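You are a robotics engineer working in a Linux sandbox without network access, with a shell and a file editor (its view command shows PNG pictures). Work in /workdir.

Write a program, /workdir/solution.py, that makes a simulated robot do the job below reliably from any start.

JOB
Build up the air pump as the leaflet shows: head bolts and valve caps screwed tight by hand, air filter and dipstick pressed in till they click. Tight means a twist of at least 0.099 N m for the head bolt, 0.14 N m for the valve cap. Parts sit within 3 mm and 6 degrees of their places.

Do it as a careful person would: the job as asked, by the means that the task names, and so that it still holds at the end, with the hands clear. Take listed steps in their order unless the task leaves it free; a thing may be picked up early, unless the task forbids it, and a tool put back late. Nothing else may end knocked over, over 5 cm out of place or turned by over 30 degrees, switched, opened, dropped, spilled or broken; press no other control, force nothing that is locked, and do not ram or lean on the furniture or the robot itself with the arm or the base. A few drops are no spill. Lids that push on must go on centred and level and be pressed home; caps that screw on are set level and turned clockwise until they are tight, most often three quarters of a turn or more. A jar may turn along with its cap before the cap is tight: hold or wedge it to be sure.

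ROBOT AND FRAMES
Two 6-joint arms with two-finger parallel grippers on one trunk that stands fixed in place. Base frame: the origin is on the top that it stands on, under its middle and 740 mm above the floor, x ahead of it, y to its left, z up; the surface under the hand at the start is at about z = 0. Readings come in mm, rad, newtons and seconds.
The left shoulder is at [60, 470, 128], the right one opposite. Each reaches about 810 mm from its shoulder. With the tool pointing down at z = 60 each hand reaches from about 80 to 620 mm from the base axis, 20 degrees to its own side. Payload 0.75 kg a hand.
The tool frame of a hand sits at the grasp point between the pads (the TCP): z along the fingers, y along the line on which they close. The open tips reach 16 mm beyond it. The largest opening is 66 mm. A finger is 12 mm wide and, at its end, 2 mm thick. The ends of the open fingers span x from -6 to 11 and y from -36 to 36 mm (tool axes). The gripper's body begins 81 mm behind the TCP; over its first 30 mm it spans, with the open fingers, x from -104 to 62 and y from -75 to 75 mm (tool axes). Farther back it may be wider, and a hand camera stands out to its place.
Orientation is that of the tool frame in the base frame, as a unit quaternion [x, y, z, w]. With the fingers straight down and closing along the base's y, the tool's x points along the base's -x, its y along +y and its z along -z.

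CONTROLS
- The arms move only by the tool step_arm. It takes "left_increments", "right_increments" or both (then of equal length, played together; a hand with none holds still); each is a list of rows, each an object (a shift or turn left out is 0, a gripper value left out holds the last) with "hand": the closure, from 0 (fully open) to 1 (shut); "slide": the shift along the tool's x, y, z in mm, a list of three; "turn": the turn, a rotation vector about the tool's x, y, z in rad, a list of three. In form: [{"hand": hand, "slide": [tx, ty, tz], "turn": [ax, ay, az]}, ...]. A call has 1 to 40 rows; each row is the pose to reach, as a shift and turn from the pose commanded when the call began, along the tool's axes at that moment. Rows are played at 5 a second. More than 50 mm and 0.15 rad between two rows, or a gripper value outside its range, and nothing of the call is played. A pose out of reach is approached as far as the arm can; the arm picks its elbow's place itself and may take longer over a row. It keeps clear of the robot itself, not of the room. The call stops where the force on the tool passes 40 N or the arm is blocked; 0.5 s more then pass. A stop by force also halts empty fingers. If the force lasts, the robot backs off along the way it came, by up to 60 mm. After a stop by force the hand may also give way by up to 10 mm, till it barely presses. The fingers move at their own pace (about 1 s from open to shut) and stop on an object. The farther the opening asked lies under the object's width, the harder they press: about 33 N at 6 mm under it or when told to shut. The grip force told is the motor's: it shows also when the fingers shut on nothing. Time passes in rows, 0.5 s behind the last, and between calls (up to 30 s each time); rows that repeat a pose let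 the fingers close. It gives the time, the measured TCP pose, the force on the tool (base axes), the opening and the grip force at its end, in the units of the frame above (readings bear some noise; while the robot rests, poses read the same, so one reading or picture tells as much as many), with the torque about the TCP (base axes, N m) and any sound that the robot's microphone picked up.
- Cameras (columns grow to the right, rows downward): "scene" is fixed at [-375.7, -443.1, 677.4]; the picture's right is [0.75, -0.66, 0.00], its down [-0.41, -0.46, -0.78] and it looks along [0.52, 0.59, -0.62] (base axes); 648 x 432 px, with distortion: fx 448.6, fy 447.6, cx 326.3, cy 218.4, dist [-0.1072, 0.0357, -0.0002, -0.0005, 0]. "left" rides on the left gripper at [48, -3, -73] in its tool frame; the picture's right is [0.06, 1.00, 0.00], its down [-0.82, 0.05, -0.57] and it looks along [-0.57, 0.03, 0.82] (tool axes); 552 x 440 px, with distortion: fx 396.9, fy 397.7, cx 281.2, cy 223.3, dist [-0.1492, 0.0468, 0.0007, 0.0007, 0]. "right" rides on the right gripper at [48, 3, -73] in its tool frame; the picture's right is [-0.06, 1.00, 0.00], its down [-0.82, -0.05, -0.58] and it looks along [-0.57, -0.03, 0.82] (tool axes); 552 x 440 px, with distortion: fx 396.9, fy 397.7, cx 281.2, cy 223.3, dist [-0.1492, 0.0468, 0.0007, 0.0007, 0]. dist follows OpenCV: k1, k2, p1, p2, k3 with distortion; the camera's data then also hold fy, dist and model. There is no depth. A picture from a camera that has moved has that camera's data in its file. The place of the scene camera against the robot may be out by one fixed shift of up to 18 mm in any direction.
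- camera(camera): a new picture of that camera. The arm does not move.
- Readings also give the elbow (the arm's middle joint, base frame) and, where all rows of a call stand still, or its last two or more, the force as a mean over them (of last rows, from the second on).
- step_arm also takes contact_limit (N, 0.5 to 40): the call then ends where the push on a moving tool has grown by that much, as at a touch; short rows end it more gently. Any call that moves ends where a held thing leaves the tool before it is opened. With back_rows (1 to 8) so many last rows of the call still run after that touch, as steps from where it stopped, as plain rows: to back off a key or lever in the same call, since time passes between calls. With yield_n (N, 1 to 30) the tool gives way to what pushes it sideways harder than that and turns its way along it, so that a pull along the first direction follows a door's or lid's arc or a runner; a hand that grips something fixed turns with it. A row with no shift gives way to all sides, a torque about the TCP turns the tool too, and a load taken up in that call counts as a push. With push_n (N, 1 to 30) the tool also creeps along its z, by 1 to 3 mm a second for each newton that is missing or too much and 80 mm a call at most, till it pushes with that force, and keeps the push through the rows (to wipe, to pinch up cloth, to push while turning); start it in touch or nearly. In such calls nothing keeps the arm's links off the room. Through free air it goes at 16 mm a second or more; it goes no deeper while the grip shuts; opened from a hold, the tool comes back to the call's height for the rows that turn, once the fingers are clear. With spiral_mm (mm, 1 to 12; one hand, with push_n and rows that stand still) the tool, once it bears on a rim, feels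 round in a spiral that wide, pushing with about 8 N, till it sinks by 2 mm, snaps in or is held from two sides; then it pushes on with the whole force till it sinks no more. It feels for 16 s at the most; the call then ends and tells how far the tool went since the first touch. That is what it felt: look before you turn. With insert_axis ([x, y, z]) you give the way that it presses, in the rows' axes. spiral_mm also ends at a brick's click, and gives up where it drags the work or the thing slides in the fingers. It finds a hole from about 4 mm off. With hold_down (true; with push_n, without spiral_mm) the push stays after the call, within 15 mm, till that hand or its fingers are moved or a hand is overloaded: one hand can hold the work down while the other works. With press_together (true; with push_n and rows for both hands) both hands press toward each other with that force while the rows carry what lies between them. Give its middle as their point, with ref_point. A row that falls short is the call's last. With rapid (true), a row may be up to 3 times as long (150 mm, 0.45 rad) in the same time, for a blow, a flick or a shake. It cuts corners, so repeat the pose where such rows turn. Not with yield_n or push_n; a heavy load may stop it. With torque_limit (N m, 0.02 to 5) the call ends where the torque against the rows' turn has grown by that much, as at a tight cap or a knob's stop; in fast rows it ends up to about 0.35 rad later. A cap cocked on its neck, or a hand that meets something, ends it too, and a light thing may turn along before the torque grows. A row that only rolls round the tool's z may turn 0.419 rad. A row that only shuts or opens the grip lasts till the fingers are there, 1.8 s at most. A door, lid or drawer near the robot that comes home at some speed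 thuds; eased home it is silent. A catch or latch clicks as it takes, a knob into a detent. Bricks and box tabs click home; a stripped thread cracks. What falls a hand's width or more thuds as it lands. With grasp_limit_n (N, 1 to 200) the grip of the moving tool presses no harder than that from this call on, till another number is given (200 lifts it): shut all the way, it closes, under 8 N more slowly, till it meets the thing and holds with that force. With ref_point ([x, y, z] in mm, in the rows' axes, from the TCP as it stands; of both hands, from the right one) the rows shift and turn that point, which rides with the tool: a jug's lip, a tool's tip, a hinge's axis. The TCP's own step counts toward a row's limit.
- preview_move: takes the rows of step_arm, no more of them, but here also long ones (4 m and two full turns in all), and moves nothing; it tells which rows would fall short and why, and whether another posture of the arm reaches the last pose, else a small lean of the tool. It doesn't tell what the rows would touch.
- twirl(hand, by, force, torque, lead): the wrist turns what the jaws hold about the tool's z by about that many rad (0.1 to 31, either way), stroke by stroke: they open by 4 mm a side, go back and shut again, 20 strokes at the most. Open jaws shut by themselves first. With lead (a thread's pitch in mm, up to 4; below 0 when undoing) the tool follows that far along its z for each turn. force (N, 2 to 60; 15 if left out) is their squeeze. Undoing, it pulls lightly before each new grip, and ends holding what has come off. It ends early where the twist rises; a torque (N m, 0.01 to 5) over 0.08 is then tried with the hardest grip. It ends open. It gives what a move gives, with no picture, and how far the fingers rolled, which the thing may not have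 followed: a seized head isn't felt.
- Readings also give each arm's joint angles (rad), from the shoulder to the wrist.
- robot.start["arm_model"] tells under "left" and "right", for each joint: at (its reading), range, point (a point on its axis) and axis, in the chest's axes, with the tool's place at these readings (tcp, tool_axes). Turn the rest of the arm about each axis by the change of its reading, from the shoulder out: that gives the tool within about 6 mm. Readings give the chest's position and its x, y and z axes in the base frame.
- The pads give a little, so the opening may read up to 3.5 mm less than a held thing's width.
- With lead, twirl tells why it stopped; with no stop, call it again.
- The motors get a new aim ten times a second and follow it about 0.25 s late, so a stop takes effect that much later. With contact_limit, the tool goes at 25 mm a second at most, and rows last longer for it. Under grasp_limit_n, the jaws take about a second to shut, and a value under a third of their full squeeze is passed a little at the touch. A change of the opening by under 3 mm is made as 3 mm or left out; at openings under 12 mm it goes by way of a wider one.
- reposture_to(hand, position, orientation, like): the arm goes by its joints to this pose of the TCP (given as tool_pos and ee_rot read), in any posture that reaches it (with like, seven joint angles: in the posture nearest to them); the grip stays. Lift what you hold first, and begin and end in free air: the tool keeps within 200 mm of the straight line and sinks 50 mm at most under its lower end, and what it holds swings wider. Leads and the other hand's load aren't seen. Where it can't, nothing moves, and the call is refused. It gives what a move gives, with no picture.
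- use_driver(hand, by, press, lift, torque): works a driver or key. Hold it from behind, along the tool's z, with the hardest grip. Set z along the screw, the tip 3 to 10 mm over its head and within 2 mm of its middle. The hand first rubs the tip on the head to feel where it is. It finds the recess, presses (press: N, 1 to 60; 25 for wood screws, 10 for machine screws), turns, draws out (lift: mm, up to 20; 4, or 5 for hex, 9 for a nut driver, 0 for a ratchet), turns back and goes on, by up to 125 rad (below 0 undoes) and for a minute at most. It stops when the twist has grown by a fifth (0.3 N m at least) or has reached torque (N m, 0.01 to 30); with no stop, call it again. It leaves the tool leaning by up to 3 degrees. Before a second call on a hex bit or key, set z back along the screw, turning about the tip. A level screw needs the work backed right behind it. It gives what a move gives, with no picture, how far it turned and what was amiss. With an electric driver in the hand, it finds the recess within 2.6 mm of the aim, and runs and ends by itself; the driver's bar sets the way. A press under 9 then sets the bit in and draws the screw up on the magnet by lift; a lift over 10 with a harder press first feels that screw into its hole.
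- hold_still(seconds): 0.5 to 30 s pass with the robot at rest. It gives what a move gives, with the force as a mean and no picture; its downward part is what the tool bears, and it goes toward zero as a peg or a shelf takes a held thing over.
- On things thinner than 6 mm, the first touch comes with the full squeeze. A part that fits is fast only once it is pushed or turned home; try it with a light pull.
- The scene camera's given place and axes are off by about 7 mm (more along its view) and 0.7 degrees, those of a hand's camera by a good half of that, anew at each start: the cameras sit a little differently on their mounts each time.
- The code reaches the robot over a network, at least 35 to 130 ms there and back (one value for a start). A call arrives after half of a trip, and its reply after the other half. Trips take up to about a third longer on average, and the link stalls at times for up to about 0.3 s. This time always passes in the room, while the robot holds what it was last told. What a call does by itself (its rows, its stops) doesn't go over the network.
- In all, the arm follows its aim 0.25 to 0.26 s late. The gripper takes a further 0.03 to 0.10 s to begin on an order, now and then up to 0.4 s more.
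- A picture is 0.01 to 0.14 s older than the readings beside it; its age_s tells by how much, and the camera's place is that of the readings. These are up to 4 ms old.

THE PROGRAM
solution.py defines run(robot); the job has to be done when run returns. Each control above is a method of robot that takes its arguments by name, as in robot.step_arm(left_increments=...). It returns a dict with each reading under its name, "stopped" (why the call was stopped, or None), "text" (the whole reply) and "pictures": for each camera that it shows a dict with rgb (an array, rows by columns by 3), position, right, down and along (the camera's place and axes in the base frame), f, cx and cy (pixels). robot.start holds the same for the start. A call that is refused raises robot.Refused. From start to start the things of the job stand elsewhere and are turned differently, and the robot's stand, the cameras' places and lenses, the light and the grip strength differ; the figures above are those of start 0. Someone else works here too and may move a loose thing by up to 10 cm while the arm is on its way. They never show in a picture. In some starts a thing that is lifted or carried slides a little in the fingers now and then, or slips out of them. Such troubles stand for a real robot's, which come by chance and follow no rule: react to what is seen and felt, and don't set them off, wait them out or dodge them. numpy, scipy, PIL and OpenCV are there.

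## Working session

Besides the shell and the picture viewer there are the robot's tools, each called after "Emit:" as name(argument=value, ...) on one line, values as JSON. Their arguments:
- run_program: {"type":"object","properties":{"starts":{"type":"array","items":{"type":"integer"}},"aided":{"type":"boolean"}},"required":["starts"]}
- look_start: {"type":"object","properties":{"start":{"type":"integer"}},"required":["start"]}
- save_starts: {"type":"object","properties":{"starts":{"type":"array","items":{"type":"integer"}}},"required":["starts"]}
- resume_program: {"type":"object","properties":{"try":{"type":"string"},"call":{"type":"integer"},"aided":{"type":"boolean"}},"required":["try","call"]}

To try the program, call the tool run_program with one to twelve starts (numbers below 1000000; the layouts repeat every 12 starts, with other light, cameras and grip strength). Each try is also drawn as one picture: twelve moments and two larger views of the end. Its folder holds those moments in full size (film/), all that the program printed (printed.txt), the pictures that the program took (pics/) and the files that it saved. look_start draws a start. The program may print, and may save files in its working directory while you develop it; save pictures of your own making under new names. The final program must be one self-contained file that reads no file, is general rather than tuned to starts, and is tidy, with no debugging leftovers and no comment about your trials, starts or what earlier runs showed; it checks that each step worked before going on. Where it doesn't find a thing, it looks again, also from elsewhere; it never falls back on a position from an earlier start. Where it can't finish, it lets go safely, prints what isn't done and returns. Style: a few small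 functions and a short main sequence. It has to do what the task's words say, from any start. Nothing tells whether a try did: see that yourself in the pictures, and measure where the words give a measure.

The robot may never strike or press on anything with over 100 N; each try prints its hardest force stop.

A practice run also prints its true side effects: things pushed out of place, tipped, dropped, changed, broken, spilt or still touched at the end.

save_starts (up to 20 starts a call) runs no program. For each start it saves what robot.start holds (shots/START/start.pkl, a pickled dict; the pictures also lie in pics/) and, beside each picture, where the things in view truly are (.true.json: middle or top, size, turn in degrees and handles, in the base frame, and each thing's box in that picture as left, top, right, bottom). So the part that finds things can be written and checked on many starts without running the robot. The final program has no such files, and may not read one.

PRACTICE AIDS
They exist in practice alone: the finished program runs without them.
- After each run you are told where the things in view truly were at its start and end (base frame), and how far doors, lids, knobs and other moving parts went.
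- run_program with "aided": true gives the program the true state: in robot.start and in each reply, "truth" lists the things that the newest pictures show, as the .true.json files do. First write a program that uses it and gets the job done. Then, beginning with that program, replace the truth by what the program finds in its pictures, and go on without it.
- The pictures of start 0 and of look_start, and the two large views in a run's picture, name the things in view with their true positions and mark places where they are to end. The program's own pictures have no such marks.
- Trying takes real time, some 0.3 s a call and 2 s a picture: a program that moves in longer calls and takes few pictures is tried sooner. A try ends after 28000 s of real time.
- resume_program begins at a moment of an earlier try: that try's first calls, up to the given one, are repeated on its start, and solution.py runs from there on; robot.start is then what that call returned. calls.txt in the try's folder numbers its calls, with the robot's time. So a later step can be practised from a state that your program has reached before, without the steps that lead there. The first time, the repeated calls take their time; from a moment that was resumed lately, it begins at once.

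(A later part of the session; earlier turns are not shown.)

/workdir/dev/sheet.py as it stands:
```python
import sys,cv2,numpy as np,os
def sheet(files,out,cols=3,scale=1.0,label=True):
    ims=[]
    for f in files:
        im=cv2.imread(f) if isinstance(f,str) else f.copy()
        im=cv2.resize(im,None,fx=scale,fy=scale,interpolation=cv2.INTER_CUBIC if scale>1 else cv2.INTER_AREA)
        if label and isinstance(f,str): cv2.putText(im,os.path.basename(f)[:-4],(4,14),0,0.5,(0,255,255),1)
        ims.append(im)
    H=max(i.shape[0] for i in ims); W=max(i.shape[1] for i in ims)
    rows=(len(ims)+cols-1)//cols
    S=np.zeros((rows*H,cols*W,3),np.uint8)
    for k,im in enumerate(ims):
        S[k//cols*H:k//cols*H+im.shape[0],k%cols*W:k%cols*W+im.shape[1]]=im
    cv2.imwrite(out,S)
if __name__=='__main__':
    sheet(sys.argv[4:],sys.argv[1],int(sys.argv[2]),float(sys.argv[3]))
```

```bash
cd /workdir; ls; ls src dev runs; cat src/a_geometry.py
```

```text
dev
pics
runs
shots
solution.py
src
start0
v
dev:
G.json
G2.json
an1.py
an2.py
b1.pkl
b2.pkl
bundle.py
cal.py
ex_base.py
ex_kin.py
f1.pkl
geo.py
sheet.py
t1.py
t10.py
t11.py
t2.py
t3.py
t4.py
t5.py
t6.py
t7.py
t8.py
t9.py

runs:
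002_start0
003_start0
003_start1
003_start2
004_start0
004_start5
005_start0
005_start3
005_start5
005_start8
006_start0
007_start0

src:
a_geometry.py
b_belief.py
"""Builds up the air pump of the leaflet with two soft arms.

The hand cameras match the edges of the parts' shapes. One Kalman filter
holds the places of all parts together with the errors of both arms and
cameras, so that a held part can be steered against the very hole it goes in.
Lengths are in mm; poses are 4 x 4 matrices.
"""
import itertools

import cv2
import numpy as np
from scipy.spatial import ConvexHull
from scipy.spatial.transform import Rotation

inv, norm = np.linalg.inv, np.linalg.norm
UP = np.array([0., 0., 1.])


class Trouble(Exception):
    """A step did not work out."""


# ---------------------------------------------------------------- geometry

def shift(x=0., y=0., z=0.):
    T = np.eye(4)
    T[:3, 3] = x, y, z
    return T


def twist(d):
    """The pose made of a shift d[:3] and a rotation vector d[3:]."""
    T = shift(*d[:3])
    T[:3, :3] = cv2.Rodrigues(np.array(d[3:], float))[0]
    return T


def untwist(T):
    return np.r_[T[:3, 3], Rotation.from_matrix(T[:3, :3]).as_rotvec()]


def turn(x=0., y=0., z=0.):
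    """A rotation vector in degrees, as a pose."""
    return twist(np.radians([0, 0, 0, x, y, z]))


def carry(T, points):
    return np.asarray(points) @ T[:3, :3].T + T[:3, 3]


def adjoint(T):
    R, p = T[:3, :3], T[:3, 3]
    return np.block([[R, np.cross(p, R.T).T], [np.zeros((3, 3)), R]])


def heading(v):
    return np.degrees(np.arctan2(v[1], v[0]))


def angle(a, b):
    return np.degrees(np.arccos(np.clip(a @ b / norm(a) / norm(b), -1, 1)))


def hand_pose(point, yaw, lean=0., roll=0.):
    """Fingers down, the camera facing yaw; lean swings the fingers that way too."""
    return shift(*point) @ turn(z=yaw) @ turn(y=180 - lean) @ turn(x=roll)


# ------------------------------------------------------------------ shapes
# An edge sample is (point, tangent, radius). With a radius it stands for the
# outline of a cylinder about that line, wherever it is seen from.

def ring(r, z, x=0., y=0., n=24):
    a = (np.arange(n) + .5) * 2 * np.pi / n
    return np.c_[x + r * np.cos(a), y + r * np.sin(a), z + 0 * a, -np.sin(a), np.cos(a), 0 * a, 0 * a]


def line(a, b, n=8, radius=0.):
    a, b = np.array(a, float), np.array(b, float)
    t = (np.arange(n)[:, None] + .5) / n
    return np.c_[a + (b - a) * t, np.tile((b - a) / norm(b - a), (n, 1)), np.full(n, radius)]


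def wall(r, z0, z1, x=0., y=0., n=6):
    return np.vstack([line((x, y, z0), (x, y, z1), n, s * r) for s in (-1, 1)])


def loop(corners, z, n=10, trim=.1):
    p = np.c_[np.array(corners, float), np.full(len(corners), z)]
    return np.vstack([line(a + trim * (b - a), b + trim * (a - b), n) for a, b in zip(p, np.roll(p, -1, 0))])


def carry_edges(T, edges):
    return np.c_[carry(T, edges[:, :3]), edges[:, 3:6] @ T[:3, :3].T, edges[:, 6]]


def rect(x0, x1, y0, y1):
    return [(x0, y0), (x1, y0), (x1, y1), (x0, y1)]


def polygon(r, n=16, x=0., y=0.):
    return [(x + r * np.cos(a), y + r * np.sin(a)) for a in np.arange(n) * 2 * np.pi / n]


def prism(corners, z0, z1):
    return np.array([(x, y, z) for x, y in corners for z in (z0, z1)], float)


def rod(r, z0, z1, x=0., y=0.):
    return prism(polygon(r, 16, x, y), z0, z1)


class Shape:
    """Edges to match, and convex lumps that hide things or are in the way."""

    def __init__(self, edges, lumps, colour=None):
        self.edges = np.vstack(edges) if edges else np.zeros((0, 7))
        self.lumps, self.colour = lumps, colour
        self.planes = [np.unique(ConvexHull(v).equations.round(4), axis=0) for v in lumps]
        self.corners = np.vstack(lumps)
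        self.middle = (self.corners.min(0) + self.corners.max(0)) / 2
        self.radius = norm(self.corners - self.middle, axis=1).max()

    def hides(self, eye, points):
        hidden = np.zeros(len(points), bool)
        for planes in self.planes:
            rate = (points - eye) @ planes[:, :3].T
            t = -(planes[:, :3] @ eye + planes[:, 3] + .3) / np.where(rate == 0, 1e-9, rate)
            hidden |= np.where(rate < 0, t, 0).max(1).clip(0) < np.where(rate >= 0, t, 1).min(1).clip(max=1)
        return hidden

    def distance(self, points):
        return np.min([(points @ p[:, :3].T + p[:, 3]).max(1) for p in self.planes], axis=0)


DECK, PIN_Z, BARREL_TOP, HEAD_TOP, SEAT_TOP = 58, 82, 108, 128, 136
BOLT_HOLES = [(22, 22), (-22, 22), (22, -22), (-22, -22)]
SEATS = [(0, 48), (0, -48)]
FILLER = (-47, 0, 37)
ALONG_Y = turn(x=-90)


def crankcase_shape():
    eye, pulley = shift(z=PIN_Z) @ ALONG_Y, shift(z=38.2) @ ALONG_Y
    deck, plate = rect(-33, 33, -37, 37), rect(-61.7, 45.4, -61.9, 61.9)
    edges = [ring(3.95, 57, x, y, 14) for x, y in BOLT_HOLES]
    edges += [ring(5.3, 14.5, x, y, 12) for x in (-51.3, 35.3) for y in (-51, 51)]
    edges += [ring(15.8, 57), loop(deck, DECK, 14), loop(plate, 7, 16, .05),
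              ring(11.1, 37.1, -47, n=20), ring(4.8, 37.1, -47, n=12),
              carry_edges(eye, np.vstack([ring(8.4, -5.9, n=16), ring(8.4, 5.9, n=16), wall(8.4, -5, 5, n=3)])),
              carry_edges(pulley, np.vstack([ring(26.8, 47.9, n=28), ring(26.8, 63, n=28)]))]
    lumps = [prism(deck, 0, 56.8), prism(rect(-36, 36, -44, 42), 0, 40), prism(plate, 0, 7), rod(11.1, 0, 37.1, -47),
             carry(eye, rod(8.4, -5.9, 5.9)), prism(rect(-7, 7, -5, 5), 50, 75), carry(pulley, rod(26.8, 47.9, 63))]
    return Shape(edges, lumps, 'red')


def piston_shape():
    a = (np.arange(16) + .5) * np.pi / 8
    x, z = 6.1 * np.cos(a), 16.6 + 6.1 * np.sin(a)
    holes = [np.c_[x, s * np.sqrt(18 ** 2 - x * x), z, -np.sin(a), 0 * a, np.cos(a), 0 * a] for s in (-1, 1)]
    return Shape([ring(17, 34, n=32), ring(18, 33, n=32), ring(18, .5, n=32), wall(18, 1, 32, n=8)] + holes,
                 [rod(18, 0, 33)], 'light')


def barrel_shape():
    side = rect(-28.9, 28.9, -28.9, 28.9)
    edges = [ring(4.25, 49, x, y, 14) for x, y in BOLT_HOLES]
    edges += [ring(21.4, 50, n=32), ring(18, 49, n=32), loop(side, 49.9, 12), loop(side, .5, 12)]
    return Shape(edges, [prism(side, 0, 48.8)], 'dark')


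def head_shape():
    side = [(29, -29), (29, 29), (8.8, 61.4), (-8.8, 61.4), (-29, 29), (-29, -29), (-8.8, -61.4), (8.8, -61.4)]
    edges = [ring(4.2, 19.2, x, y, 14) for x, y in BOLT_HOLES]
    edges += [ring(r, 28, x, y, 20) for x, y in SEATS for r in (10.1, 7.7)]
    edges += [ring(6.9, 19.8, n=20), loop(side, 19.8, 8), loop(side, .3, 5)]
    return Shape(edges, [prism(side, 0, 19)] + [rod(10.1, 0, 28, x, y) for x, y in SEATS], 'light')


def bolt_shape():
    head = polygon(7.4, 6)
    edges = [loop(head, 103.8, 4), loop(head, 83.5, 4), wall(3.5, 2, 83, n=20), ring(3.2, .3, n=12)]
    edges += [line((x, y, 85), (x, y, 103), 5) for x, y in head]
    return Shape(edges, [prism(head, 83.5, 103.8), rod(3.5, 0, 84)], 'brass')


def finger_shape(opening):
    edges, lumps = [], []
    for s in (-1, 1):
        def at(x, y, z):
            return np.array([x, s * (opening / 2 + y), z])
        front, back, nail = at(8.6, 0, 16), at(-1.3, -.1, 15.7), at(8.6, 1.5, 16)
        heel, knuckle = at(-14.3, 3.5, -20), at(15.7, 17.5, -20)
        edges += [line(.85 * front + .15 * back, .1 * front + .9 * back, 6),
                  line(.94 * back + .06 * heel, 1.2 * heel - .2 * back, 12),
                  line(.9 * nail + .1 * knuckle, .2 * nail + .8 * knuckle, 12)]
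        middle = [heel, knuckle, at(15.7, 3.5, -20), at(-14.3, 17.5, -20)]
        lumps += [np.array([front, back, nail, at(-1.3, 1.5, 15.7)] + middle),
                  np.array(middle + [at(x, y, z) for x in (-23, 22) for y in (6, 38) for z in (-42, -70)])]
    return Shape(edges, lumps)


SHAPES = {
    'crankcase': crankcase_shape(),
    'piston': piston_shape(),
    'piston pin': Shape([ring(4.85, -14.3, n=16), ring(4.85, 14.3, n=16), wall(4.9, -14, 14, n=12)],
                        [rod(4.9, -14.3, 14.3)], 'dark'),
    'barrel': barrel_shape(),
    'head': head_shape(),
    'head bolt': bolt_shape(),
    'valve': Shape([ring(6.4, 14), ring(7.3, 13), ring(7.3, .5), wall(7.3, 7, 13, n=4)], [rod(7.3, 0, 13)], 'brass'),
    'valve spring': Shape([ring(7.1, 15), ring(5.3, 15), ring(7.1, 0), wall(7.1, 0, 15)], [rod(7.1, 0, 15)], 'green'),
    'valve cap': Shape([ring(13.4, 22, n=32), ring(14.4, 21, n=32), ring(14.4, .5, n=32), wall(14.4, 1, 20, n=8)],
                       [rod(14.4, 0, 21)], 'brass'),
    'air filter': Shape([ring(21.7, 59, n=32), ring(21.5, 38, n=32), wall(21.3, 38, 58), wall(8.5, 14, 36)],
                        [rod(21.5, 38, 59), rod(8.5, 0, 38)], 'dark'),
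    'dipstick': Shape([ring(8.2, 43), ring(9.5, 41.5), ring(9.5, 28), wall(9.5, 28, 41)],
                      [rod(9.5, 28, 41.5), rod(2, 0, 28)], 'brass'),
    'mast': Shape([], [rod(46, 0, 52), rod(38, 0, 110), carry(shift(z=100) @ turn(y=-21), rod(24, 0, 500))]),
}
```

```bash
cd /workdir; cat src/b_belief.py; cat dev/t11.py
```

```text
# ------------------------------------------------------------------ belief

class Belief:
    """A Kalman filter over a tree of frames; each frame has six error terms."""

    def __init__(self):
        self.frames, self.cov = [], np.zeros((0, 0))

    def add(self, frame):
        self.frames.append(frame)
        self.cov = np.pad(self.cov, (0, 6))
        return slice(len(self.cov) - 6, len(self.cov))

    def accept(self, change, cov):
        for frame in self.frames:
            frame.correct(change[frame.slot])
        self.cov = (cov + cov.T) / 2


def spread(mm, degrees):
    return np.r_[np.broadcast_to(mm, 3), np.radians(np.broadcast_to(degrees, 3))]


class Frame:
    """An uncertain pose on a parent frame, or on the bench; it may have a shape."""

    def __init__(self, belief, parent=None, pose=np.eye(4), sigma=np.zeros(6), name=None):
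        self.belief, self.slot = belief, belief.add(self)
        self.name, self.shape = name, SHAPES.get(name)
        self.put(parent, pose, sigma)

    def put(self, parent, pose, sigma):
        self.parent, self.local = parent, pose
        self.fade(0, sigma)

    def fade(self, keep, sigma):
        """Keeps a share of what is known about this frame, and fills up with sigma."""
        cov = self.belief.cov
        cov[self.slot] *= keep
        cov[:, self.slot] *= keep
        self.loosen(np.sqrt(1 - keep ** 2) * sigma)

    def loosen(self, sigma):
        self.belief.cov[self.slot, self.slot] += np.diag(sigma ** 2)

    def correct(self, change):
        if change.any():
            self.local = self.local @ twist(change)

    def link(self, base, change):
        T = base @ self.local @ twist(change)
        return T, adjoint(T)

    def locate(self, change):
        """The pose under a change of the errors, and its rates by all the errors."""
        base, rates = self.parent.locate(change) if self.parent else (np.eye(4), np.zeros((6, len(change))))
        T, rates[:, self.slot] = self.link(base, change[self.slot])
        return T, rates

    @property
    def pose(self):
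        return (self.parent.pose if self.parent else np.eye(4)) @ self.local


class Joints(Frame):
    """The six joints of an arm; their errors are offsets of the angles read."""
    USED = [0, 1, 3, 4, 5, 6]

    def __init__(self, belief, base, model, tcp):
        self.rest, self.limits = np.array(model['at'])[self.USED], np.array(model['range'])[self.USED]
        self.points = np.array(model['point'])[self.USED] + np.subtract(tcp, model['tcp'])
        self.axes = np.array(model['axis'])[self.USED]
        self.axes /= norm(self.axes, axis=1, keepdims=True)
        self.end = shift(*tcp)
        self.end[:3, :3] = Rotation.from_matrix(np.transpose(model['tool_axes'])).as_matrix()
        self.read, self.offsets = self.rest.copy(), np.zeros(6)
        super().__init__(belief, base, self.end, np.radians([.7, .7, .7, 2.5, 2, 3.5]))

    def forward(self, q):
        T, rates = np.eye(4), np.zeros((6, 6))
        for j, (point, axis) in enumerate(zip(self.points, self.axes)):
            rates[3:, j], rates[:3, j] = T[:3, :3] @ axis, carry(T, point)
            step = twist(np.r_[0, 0, 0, axis * (q[j] - self.rest[j])])
            step[:3, 3] = point - step[:3, :3] @ point
            T = T @ step
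        rates[:3] = np.cross(rates[:3].T, rates[3:].T).T
        return T @ self.end, rates

    def inverse(self, T, q):
        """The angles near q that give the pose, or None."""
        for _ in range(40):
            now, rates = self.forward(q)
            step = np.linalg.lstsq(rates, adjoint(now) @ untwist(inv(now) @ T), rcond=None)[0]
            q = q + step / max(1, np.abs(step).max() / .4)
            if np.abs(step).max() < 1e-5:
                return q
        return None

    def correct(self, change):
        self.offsets = self.offsets + change
        self.local = self.forward(self.read + self.offsets)[0]

    def link(self, base, change):
        T, rates = self.forward(self.read + self.offsets + change)
        return base @ T, adjoint(base) @ rates


# ---------------------------------------------------------------- pictures

class Picture:
    """A camera picture with its lens, its colour gradients and its colour maps."""
    BINS = 12

    def __init__(self, data):
        self.rgb = data['rgb']
        self.size = np.array(self.rgb.shape[1::-1])
        self.focus = np.array([data['f'], data.get('fy', data['f'])])
        self.centre = np.array([data['cx'], data['cy']])
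        self.dist = np.array(data.get('dist', np.zeros(5)), float)
        self.read_pose = shift(*data['position'])
        self.read_pose[:3, :3] = Rotation.from_matrix(np.c_[data['right'], data['down'], data['along']]).as_matrix()
        r, g, b = cv2.split(16 * np.sqrt(self.rgb.astype(np.float32) + 8))
        tones = cv2.GaussianBlur(cv2.merge([(r + g + b) / 3, 1.5 * (r - g), .6 * (r + g - 2 * b)]), (0, 0), .8)
        self.gx, self.gy = cv2.Sobel(tones, -1, 1, 0) / 8, cv2.Sobel(tones, -1, 0, 1) / 8
        self.maps = {}

    def project(self, points):
        k, x = self.dist, points[:, :2] / points[:, 2:].clip(1)
        r2 = (x ** 2).sum(1, keepdims=True).clip(max=2)
        bent = x * (1 + k[0] * r2 + k[1] * r2 ** 2) + 2 * x.prod(1, keepdims=True) * k[2:4] + (r2 + 2 * x ** 2) * k[3:1:-1]
        return bent * self.focus + self.centre

    def rays(self, pixels):
        x = (np.reshape(pixels, (-1, 1, 2)) - self.centre) / self.focus
        x = cv2.undistortPoints(x, np.eye(3), self.dist).reshape(-1, 2)
        return np.c_[x, np.ones(len(x))] / np.hypot(1, norm(x, axis=1, keepdims=True))

    def inside(self, points, pixels, margin=4):
        return (points[:, 2] > 20) & (pixels > margin).all(1) & (pixels < self.size - 1 - margin).all(1)

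    def outline(self, edges):
        """Edges in the camera's frame as points in space, pixels and pixel normals."""
        points, tangent, radius = edges[:, :3], edges[:, 3:6], edges[:, 6:]
        side = np.cross(tangent, points)
        reach = norm(side, axis=1, keepdims=True) + 1e-9
        k = (radius / reach).clip(-.99, .99)
        points = points + radius * (side * np.sqrt(1 - k * k) + np.cross(tangent, side) * k) / reach
        pixels = self.project(points)
        along = self.project(points + .1 * tangent) - pixels
        return points, pixels, along[:, ::-1] * [1, -1] / (norm(along, axis=1, keepdims=True) + 1e-9)

    def edges_near(self, pixels, normals, reach):
        """How far along each normal the likeliest edge lies, and how clear it is (0 to 1)."""
        s = np.arange(-reach - .5, reach + .6, .5)
        nx, ny = normals[:, :1, None], normals[:, 1:, None]
        gx = gy = 0
        for aside in (-1, 0, 1):
            at = (pixels + aside * normals[:, ::-1] * [1, -1])[:, None] + s[:, None] * normals[:, None]
            gx = gx + cv2.remap(self.gx, at.astype(np.float32), None, cv2.INTER_LINEAR) / 3
            gy = gy + cv2.remap(self.gy, at.astype(np.float32), None, cv2.INTER_LINEAR) / 3
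        across = norm(gx * nx + gy * ny, axis=2)
        clean = (across - norm(gx * ny - gy * nx, axis=2)).clip(0)[:, 1:-1]
        clean *= (across[:, 1:-1] >= across[:, :-2]) & (across[:, 1:-1] > across[:, 2:])
        i, j = np.arange(len(pixels)), (np.sqrt(clean) * np.exp(-1.4 * (s[1:-1] / reach) ** 2)).argmax(1)
        a, b, c = across[i, j], across[i, j + 1], across[i, j + 2]
        offset = s[j + 1] + .25 * ((a - c) / (a - 2 * b + c).clip(max=-1e-6)).clip(-1, 1)
        return offset, clean[i, j] ** 2 / (clean[i, j] ** 2 + 2.5 ** 2)

    def edge_maps(self):
        """For each direction, how clear an edge passes close by each pixel."""
        if 'edges' not in self.maps:
            half = self.BINS // 2
            g = [norm(self.gx * float(np.cos(a)) + self.gy * float(np.sin(a)), axis=2)
                 for a in np.arange(self.BINS) * np.pi / self.BINS]
            clean = [(g[k] - g[k - half]).clip(0) for k in range(self.BINS)]
            self.maps['edges'] = np.array([cv2.GaussianBlur(cv2.dilate(c / (c + 4), np.ones((3, 3))), (0, 0), 1.2)
                                           for c in clean])
        return self.maps['edges']

    def slide(self, pixels, normals, reach):
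        """The match of an outline for each shift of up to reach pixels."""
        maps, score = self.edge_maps(), np.zeros((2 * reach + 1, 2 * reach + 1), np.float32)
        bins = np.round(np.arctan2(normals[:, 1], normals[:, 0]) / np.pi * self.BINS).astype(int) % self.BINS
        for k, (u, v) in zip(bins, pixels.round().astype(int) - reach):
            patch = maps[k, max(v, 0):max(v + 2 * reach + 1, 0), max(u, 0):max(u + 2 * reach + 1, 0)]
            score[max(-v, 0):, max(-u, 0):][:patch.shape[0], :patch.shape[1]] += patch - .15
        return score / len(pixels) + .15


class View:
    """A picture just taken by a camera frame, with the things that may show in it."""

    def __init__(self, picture, camera, things):
        self.picture, self.camera, self.things, self.belief = picture, camera, things, camera.belief

    def relative(self, thing, change):
        """The thing's pose in the camera's frame, and its rates there."""
        (eye, eye_rates), (T, rates) = self.camera.locate(change), thing.locate(change)
        return inv(eye) @ T, adjoint(inv(eye)) @ (rates - eye_rates)

    def seen(self, thing, T, points, pixels):
        """Which points of a thing at T are in the picture and hidden by nothing."""
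        ok = self.picture.inside(points, pixels)
        to_camera = inv(self.camera.pose)
        for other in [thing] + [t for t in self.things if t is not thing]:
            place = T if other is thing else to_camera @ other.pose
            middle = carry(place, other.shape.middle)
            t = (points @ middle / (points ** 2).sum(1)).clip(0, 1)
            near = ok & (norm(points * t[:, None] - middle, axis=1) < other.shape.radius)
            if near.any():
                ok[near] = ~other.shape.hides(inv(place)[:3, 3], carry(inv(place), points[near]))
        return ok

    def shown(self, thing, T):
        points, pixels, normals = self.picture.outline(carry_edges(T, thing.shape.edges))
        ok = self.seen(thing, T, points, pixels)
        return thing.shape.edges[ok], points[ok], pixels[ok], normals[ok]

    def pixel_rates(self, points, pixels):
        rates = np.stack([self.picture.project(points + .01 * e) - pixels for e in np.eye(3)], axis=2) / .01
        return np.concatenate([rates, np.cross(points[:, None], rates)], axis=2)

    def solve(self, thing, change, edges, goals, weights, scale, rounds):
        """The change of the errors that brings these edges onto their goals."""
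        cov = self.belief.cov
        for _ in range(rounds):
            T, rates = self.relative(thing, change)
            points, pixels, normals = self.picture.outline(carry_edges(T, edges))
            J = np.einsum('ni,nij->nj', normals, self.pixel_rates(points, pixels))
            miss = ((goals - pixels) * normals).sum(1)
            w = weights / (1 + (miss / scale) ** 2) ** 2 / max(1.5, scale) ** 2
            H = J.T @ (w[:, None] * J)
            gain = cov @ rates.T @ inv(np.eye(6) + H @ rates @ cov @ rates.T)
            change = gain @ (J.T @ (w * miss) + H @ rates @ change)
        return change, cov - gain @ H @ rates @ cov

    def starts(self, thing, count):
        """Changes of the errors to begin a fit from, after a search as wide as the doubt."""
        zero = np.zeros(len(self.belief.cov))
        T, rates = self.relative(thing, zero)
        edges, points, pixels, _ = self.shown(thing, T)
        if len(edges) < 12:
            return []
        doubt, J = rates @ self.belief.cov @ rates.T, self.pixel_rates(points, pixels)
        width = np.sqrt(np.einsum('nij,jk,nik->n', J, doubt, J).mean())
        if width < 1.5:
            return [zero]
        drift = J.mean(0) @ doubt @ J.mean(0).T + np.eye(2)
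        bend = np.sqrt(np.einsum('nij,jk,nik->n', J - J.mean(0), doubt, J - J.mean(0)).mean())
        reach = int(min(3.5 * np.sqrt(drift.diagonal().max()) + 2, 120))
        grid = np.stack(np.meshgrid(*[np.arange(-reach, reach + 1)] * 2), axis=2)
        penalty = .006 * np.einsum('uvi,ij,uvj->uv', grid, inv(drift), grid)
        edges, found = edges[::len(edges) // 130 + 1], []
        centre = self.picture.outline(carry_edges(T, edges))[1].mean(0)
        draws = np.random.default_rng(0).multivariate_normal(np.zeros(6), doubt, int(min(4 * bend ** 2, 150)) + 1,
                                                             check_valid='ignore')
        for draw in np.vstack([np.zeros(6), 1.2 * draws]):
            _, pixels, normals = self.picture.outline(carry_edges(twist(draw) @ T, edges))
            pixels += centre - pixels.mean(0)
            score = self.picture.slide(pixels, normals, reach) - penalty
            found.append((score.max(), pixels + grid.reshape(-1, 2)[score.argmax()]))
        found.sort(key=lambda f: -f[0])
        return [self.solve(thing, zero, edges, goals, np.full(len(edges), 1e4), 300, 4)[0] for _, goals in found[:count]]

    def refine(self, thing, change):
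        """Fits the thing's edges; gives the match (0 to 1), the change and its covariance."""
        for reach in (6, 4, 3, 2, 2):
            edges, _, pixels, normals = self.shown(thing, self.relative(thing, change)[0])
            if len(edges) < 12:
                return 0., change, None
            offset, clear = self.picture.edges_near(pixels, normals, reach)
            change, cov = self.solve(thing, change, edges, pixels + offset[:, None] * normals, clear, reach / 2, 2)
        return float(np.mean(clear * np.exp(-(offset / 1.3) ** 2))), change, cov

    def fit(self, thing, count=3):
        fits = [self.refine(thing, change) for change in self.starts(thing, count)]
        return max(fits, key=lambda f: f[0], default=(0., None, None))

    def track(self, thing, least=.4):
        """Takes the thing's fit into the belief if it matches well enough."""
        match, change, cov = self.fit(thing)
        if match >= least:
            self.belief.accept(change, cov)
        return match >= least
import sys,pickle,json,time
exec(open('/workdir/src/a_geometry.py').read()); exec(open('/workdir/src/b_belief.py').read())
np.set_printoptions(linewidth=200,precision=2,suppress=True)
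from sheet import sheet
s=int(sys.argv[1]); start=pickle.load(open(f'/workdir/shots/{s}/start.pkl','rb'))
B=Belief(); A={}
class Arm: pass
for h in('left','right'):
    a=A[h]=Arm(); a.base=Frame(B,sigma=spread((4,4,1.5),(.15,.15,0))); a.j=Joints(B,a.base,start['arm_model'][h],start[h+'_tool_pos'])
    a.tool=Frame(B,a.j,sigma=spread(.4,.15)); pic=Picture(start['pictures'][h]); a.mount=inv(a.j.end)@pic.read_pose
    a.cam=Frame(B,a.tool,a.mount,spread((3.5,3.5,7),.45)); a.f=Frame(B,a.tool); a.f.shape=finger_shape(65.9)
    v=View(pic,a.cam,[a.f]); t=time.time(); m=v.fit(a.f)[0]; v.track(a.f); print(h,m,untwist(inv(a.mount)@a.cam.local),time.time()-t)
NM={'cylinder barrel':'barrel','cylinder head':'head','brass valve':'valve'}
things=[Frame(B,None,shift(160,45)@turn(z=3),spread((8,8,.1),(.05,.05,4)),'crankcase')]; tr=[shift(155,50)]
for o in json.load(open(f'/workdir/shots/{s}/pics/000_scene.true.json'))['things']:
    n=NM.get(o['name'],o['name']); c=o['centre']
    if n=='leaflet': continue
    T=shift(*c)@ALONG_Y if n=='piston pin' else shift(c[0],c[1],o['foot_top_z'][0])@turn(z=o['yaw']+90); tr.append(T)
    things.append(Frame(B,None,shift(2,-2)@T,spread((3,3,.1),(.05,.05,5)) if n!='piston pin' else spread((3,1,3),1),n))
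mast=Frame(B,name='mast')
L=pickle.load(open(f'/workdir/runs/004_start{s}/log.pkl','rb'))
for w,r in L:
    if w=='go': last=r; continue
    if r['tag']=='leaf': continue
    h,d=list(r['pictures'].items())[0]; a=A[h]; pic=Picture(d); a.j.read=a.j.inverse(pic.read_pose@inv(a.mount),np.array(last[h+'_joint angles'])[Joints.USED]); a.j.correct(np.zeros(6))
    a.tool.local=np.eye(4); a.tool.fade(0,spread(.4,.15)); before=a.tool.pose
    v=View(pic,a.cam,things+[a.f,mast]); o=[]; t=time.time()
    for th in things:
        if norm(th.pose[:3,3]-a.cam.pose[:3,3])>260: continue
        m,ch,cov=v.fit(th)
        if m>0: o.append(f'{th.name}:{m:.2f}')
        if m>.4: B.accept(ch,cov)
    print(h[0],r['tag'][:6],untwist(inv(before)@a.tool.pose)[:3],f'{time.time()-t:.1f}s',' '.join(o).replace('head bolt','bolt').replace('valve ','').replace('crank',''))
for th,T in zip(things,tr): print(th.name,th.pose[:3,3]-T[:3,3],end='; ')
for h,a in A.items(): print('\n',h,np.degrees(a.j.offsets),a.base.local[:3,3],untwist(inv(a.mount)@a.cam.local)[:3])
```

View /workdir/start0/pics/000_scene.png

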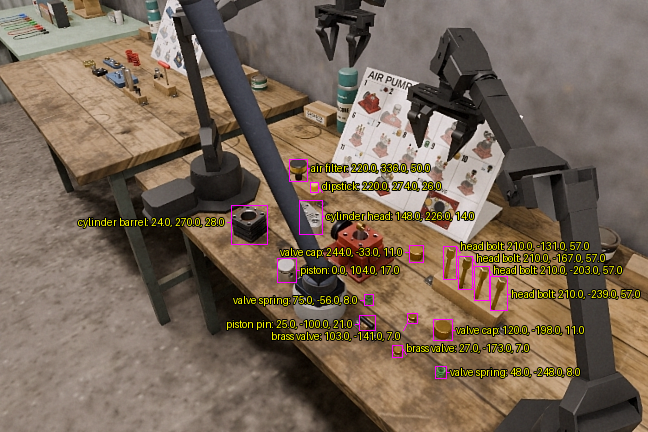

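```bash
cd /workdir; cat dev/ex_base.py dev/ex_kin.py dev/sheet.py; cat shots/0/pics/000_scene.true.json | head -c 5000; ls runs/004_start0 runs/004_start0/pics | head -80
```

```text
import numpy as np, pickle, cv2
from scipy.spatial.transform import Rotation as Rot

LOG=[]
class X:
    def __init__(s, robot):
        s.r=robot; s.last=robot.start; s.n=0
    def note(s, what, rep):
        s.last={**s.last, **rep}
        LOG.append((what,{k:v for k,v in rep.items()}))
        return rep
    def pose(s,h):
        return np.array(s.last[h+'_tool_pos']), Rot.from_quat(s.last[h+'_ee_rot']).as_matrix()
    def rows(s,h,p,R,hand=None,step=30,astep=0.12):
        p0,R0=s.pose(h)
        d=R0.T@(np.array(p,float)-p0); w=Rot.from_matrix(R0.T@R).as_rotvec()
        n=int(max(1,np.ceil(np.linalg.norm(d)/step),np.ceil(np.linalg.norm(w)/astep)))
        rows=[dict(slide=list(d*k/n),turn=list(w*k/n)) for k in range(1,n+1)]
        if hand is not None:
            for r in rows: r['hand']=hand
        return rows
    def go(s,h,p,R,hand=None,it=1,**kw):
        for i in range(it):
            rep=s.note('go',s.r.step_arm(**{h+'_increments':s.rows(h,p,R,hand)},**kw))
            p1,R1=s.pose(h)
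            print('go',h,np.round(p,1),'err',np.round(p1-p,1),np.round(np.degrees(Rot.from_matrix(R1@R.T).as_rotvec()),1),rep['stopped'],rep[h+'_ft_force'],list(rep.get('pictures',{})))
        return rep
    def pic(s,c):
        return s.note('pic',s.r.camera(camera=c))
    def save(s):
        pickle.dump(LOG,open('log.pkl','wb'))
def down(yaw,pitch=0,roll=0):
    return Rot.from_euler('z',yaw,degrees=True).as_matrix()@Rot.from_euler('y',pitch,degrees=True).as_matrix()@Rot.from_euler('x',roll,degrees=True).as_matrix()@np.diag([-1.,1,-1])
J=[0,1,3,4,5,6]
class Kin:
    def __init__(s,start,h):
        m=start['arm_model'][h]; c=np.array(start['chest position'])
        s.at=np.array(m['at'])[J]; s.pt=np.array(m['point'])[J]+c; s.ax=np.array(m['axis'])[J]; s.ax/=np.linalg.norm(s.ax,axis=1)[:,None]
        s.tcp=np.array(m['tcp'])+c; s.R=Rot.from_matrix(np.array(m['tool_axes']).T).as_matrix(); s.rng=np.array(m['range'])[J]
    def fk(s,q):
        R=np.eye(3); t=np.zeros(3); A=[];P=[]
        for i in range(6):
            A.append(R@s.ax[i]); P.append(R@s.pt[i]+t)
            Q=Rot.from_rotvec(s.ax[i]*(q[i]-s.at[i])).as_matrix()
            t=t+R@(s.pt[i]-Q@s.pt[i]); R=R@Q
        p=R@s.tcp+t; A=np.array(A); P=np.array(P)
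        return p,R@s.R,np.vstack([np.cross(A,p-P).T,A.T])
    def ik(s,p,R,q):
        q=np.array(q,float)
        for i in range(50):
            p0,R0,Jc=s.fk(q); e=np.r_[p-p0,Rot.from_matrix(R@R0.T).as_rotvec()]
            d=np.linalg.solve(Jc,e); m=np.abs(d).max(); q+=d*min(1,0.3/max(m,1e-12))
            if m<1e-7: break
        return q
import sys,cv2,numpy as np,os
def sheet(files,out,cols=3,scale=1.0,label=True):
    ims=[]
    for f in files:
        im=cv2.imread(f) if isinstance(f,str) else f.copy()
        im=cv2.resize(im,None,fx=scale,fy=scale,interpolation=cv2.INTER_CUBIC if scale>1 else cv2.INTER_AREA)
        if label and isinstance(f,str): cv2.putText(im,os.path.basename(f)[:-4],(4,14),0,0.5,(0,255,255),1)
        ims.append(im)
    H=max(i.shape[0] for i in ims); W=max(i.shape[1] for i in ims)
    rows=(len(ims)+cols-1)//cols
    S=np.zeros((rows*H,cols*W,3),np.uint8)
    for k,im in enumerate(ims):
        S[k//cols*H:k//cols*H+im.shape[0],k%cols*W:k%cols*W+im.shape[1]]=im
    cv2.imwrite(out,S)
if __name__=='__main__':
    sheet(sys.argv[4:],sys.argv[1],int(sys.argv[2]),float(sys.argv[3]))
{"time_s": 0.0, "things": [{"name": "piston", "centre": [0.0, 104.0, 17.0], "size": [36.0, 36.0, 34.0], "yaw": -96.0, "tilt": 0, "foot_top_z": [0.0, 34.0], "box": [277, 258, 296, 282]}, {"name": "piston pin", "centre": [25.0, -100.0, 21.0], "size": [10.0, 10.0, 30.0], "yaw": 1.0, "tilt": 90, "foot_top_z": [15.0, 26.0], "box": [359, 315, 375, 330]}, {"name": "cylinder barrel", "centre": [24.0, 270.0, 28.0], "size": [58.0, 58.0, 56.0], "yaw": -77.0, "tilt": 0, "foot_top_z": [0.0, 56.0], "box": [231, 205, 267, 244]}, {"name": "cylinder head", "centre": [148.0, 226.0, 14.0], "size": [124.0, 58.0, 28.0], "yaw": -98.0, "tilt": 0, "foot_top_z": [0.0, 28.0], "box": [299,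 200, 322, 234]}, {"name": "brass valve", "centre": [27.0, -173.0, 7.0], "size": [15.0, 15.0, 14.0], "yaw": -67.0, "tilt": 0, "foot_top_z": [0.0, 14.0], "box": [392, 345, 402, 357]}, {"name": "valve spring", "centre": [75.0, -56.0, 8.0], "size": [14.0, 14.0, 15.0], "yaw": -68.0, "tilt": 0, "foot_top_z": [0.0, 15.0], "box": [364, 294, 373, 305]}, {"name": "brass valve", "centre": [103.0, -141.0, 7.0], "size": [15.0, 15.0, 14.0], "yaw": -115.0, "tilt": 0, "foot_top_z": [0.0, 14.0], "box": [407, 313, 417, 323]}, {"name": "valve spring", "centre": [48.0, -248.0, 8.0], "size": [14.0, 14.0, 15.0], "yaw": -115.0, "tilt": 0, "foot_top_z": [0.0, 15.0], "box": [435, 366, 446, 378]}, {"name": "head bolt", "centre": [210.0, -131.0, 57.0], "size": [13.0, 15.0, 104.0], "yaw": -90.0, "tilt": 0, "foot_top_z": [5.0, 109.0], "box": [443, 246, 456, 279]}, {"name": "head bolt", "centre": [210.0, -167.0, 57.0], "size": [13.0, 15.0, 104.0], "yaw": -90.0, "tilt": 0, "foot_top_z": [5.0, 109.0], "box": [458, 256, 472, 289]}, {"name": "head bolt", "centre": [210.0, -203.0, 57.0], "size": [13.0, 15.0, 104.0], "yaw": -90.0, "tilt": 0, "foot_top_z": [5.0, 109.0], "box": [474, 266, 489, 300]}, {"name": "head bolt", "centre": [210.0, -239.0, 57.0], "size": [13.0, 15.0, 104.0], "yaw": -90.0, "tilt": 0, "foot_top_z": [5.0, 109.0], "box": [490, 276, 507, 310]}, {"name": "valve cap", "centre": [244.0, -33.0, 11.0], "size": [29.0, 29.0, 22.0], "yaw": -55.0, "tilt": 0, "foot_top_z": [0.0, 22.0], "box": [409, 245, 423, 262]}, {"name": "valve cap", "centre": [120.0, -198.0, 11.0], "size": [29.0, 29.0, 22.0], "yaw": -68.0, "tilt": 0, "foot_top_z": [0.0, 22.0], "box": [433, 319, 452, 340]}, {"name": "air filter", "centre": [220.0, 336.0, 50.0], "size": [44.0, 44.0, 60.0], "yaw": -90.0, "tilt": 0, "foot_top_z":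 [20.0, 80.0], "box": [289, 159, 307, 181]}, {"name": "dipstick", "centre": [220.0, 274.0, 26.0], "size": [19.0, 19.0, 43.0], "yaw": -90.0, "tilt": 0, "foot_top_z": [4.0, 47.0], "box": [310, 182, 318, 192]}]}runs/004_start0:
calls.txt
film
film.png
log.pkl
pics
printed.txt
solution.py

runs/004_start0/pics:
000_left.json
000_left.png
000_right.json
000_right.png
000_scene.json
000_scene.png
006_left.json
006_left.png
011_left.json
011_left.png
016_left.json
016_left.png
018_left.json
018_left.png
020_left.json
020_left.png
023_left.json
023_left.png
025_left.json
025_left.png
028_left.json
028_left.png
030_left.json
030_left.png
033_left.json
033_left.png
037_left.json
037_left.png
040_left.json
040_left.png
042_left.json
042_left.png
044_left.json
044_left.png
049_left.json
049_left.png
052_left.json
052_left.png
054_left.json
054_left.png
056_left.json
056_left.png
061_left.json
061_left.png
066_left.json
066_left.png
068_left.json
068_left.png
070_left.json
070_left.png
075_left.json
075_left.png
078_left.json
078_left.png
080_left.json
080_left.png
086_right.json
086_right.png
089_right.json
089_right.png
091_right.json
091_right.png
093_right.json
093_right.png
096_right.json
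096_right.png
098_right.json
098_right.png
101_right.json
101_right.png
```

```bash
cd /workdir; python dev/sheet.py v/s.png 4 0.72 runs/004_start0/pics/{006,018,033,044,056,070}_left.png $(ls runs/004_start0/pics/*_right.png | awk 'NR%3==2' | head -6); cat runs/004_start0/printed.txt | tail -20; tail -5 runs/004_start0/calls.txt
```

```text
go right [ 120.1 -170.   142.9] err [-0.7  1.8  4.4] [ 1.6  0.1 -0.2] None [0.2, 0.2, 1.2] []
go right [ 119.4 -168.2  178.1] err [ 1.3 -4.2 -8.9] [-1.8 -0.8 -0.1] None [0.1, 0.9, -3.5] []
go right [ 241.7 -196.6  178.1] err [-3.4  1.7  3.7] [1.1 0.7 0.2] None [-2.7, -2.7, -2.3] []
go right [ 241.7 -196.6  178.1] err [-0.2  0.2  1.5] [0.1 0.3 0.5] None [-2.2, -2.4, -0.9] []
go right [ 241.5 -196.4  179.6] err [0.1 0.  0. ] [-0.  -0.1  0. ] None [-1.7, -1.2, -1.1] []
go right [  25.  -102.2  179.6] err [ 4.6 -0.5 -3.6] [-0.4 -1.  -0.3] None [1.1, -4.1, -2.1] []
go right [  25.  -102.2   66.8] err [0.  4.  4.9] [ 0.2 -0.1 -0.1] None [0.5, -0.2, 0.4] []
go right [  11.3 -116.3   61.6] err [-0.9 -0.8 -6.3] [-0.9  0.4 -0.2] None [-0.8, 5.0, -0.4] []
go right [  41.3 -113.7   61.6] err [-1.8 -3.3  2.1] [0.7 0.  0.2] None [0.0, -3.9, -1.3] []
go right [ 103.  -141.8   47.9] err [-1.4  1.2  0.3] [0.3 0.2 0.4] None [-0.5, -4.6, -0.1] []
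go right [  91.4 -154.8   43.8] err [ 2.1  2.4 -1.5] [-0.8  0.3 -0.7] None [-0.6, 4.4, -0.4] []
go right [ 116.8 -152.6   43.8] err [-1.3 -2.9  1.4] [ 0.4 -0.6  0.3] None [-1.7, -3.4, -0.6] []
go right [ 115.5 -155.5  175. ] err [ 0.   0.7 -6.6] [-0.6  0.7  0.4] None [-0.1, 0.6, -3.2] []
go right [  48.  -248.8  175. ] err [2.2 4.2 4.5] [ 1.  -0.4 -0.3] None [-0.1, 3.4, 0.6] []
go right [  48.  -248.8   48.9] err [-0.2 -0.9  4.3] [ 0.3 -0.4 -0. ] None [0.4, 0.2, 1.2] []
go right [  36.4 -261.8   44.8] err [ 0.1 -0.4 -2.6] [-0.7  0.4 -0.4] None [-0.8, 3.5, -0.5] []
go right [  61.8 -259.6   44.8] err [-1.9 -4.1 -1.6] [ 0.2 -0.2  0.6] None [-1.1, -2.9, -0.7] []
go right [ 120.  -201.6   61.6] err [-0.9 -0.7  0.1] [0.3 0.5 0.2] None [-0.3, -3.1, -0.6] []
go right [ 104.1 -216.9   55.4] err [2.7 3.6 0.3] [-0.5 -0.  -0.6] None [0.9, 3.7, -0.6] []
go right [ 138.9 -213.9   55.4] err [-3.2 -1.9  0. ] [ 0.2 -0.4  0.4] None [-1.8, -3.6, -1.1] []
122 149.9 s camera
123 151.9 s step_arm
124 151.9 s camera
125 155.5 s step_arm
126 155.6 s camera
```

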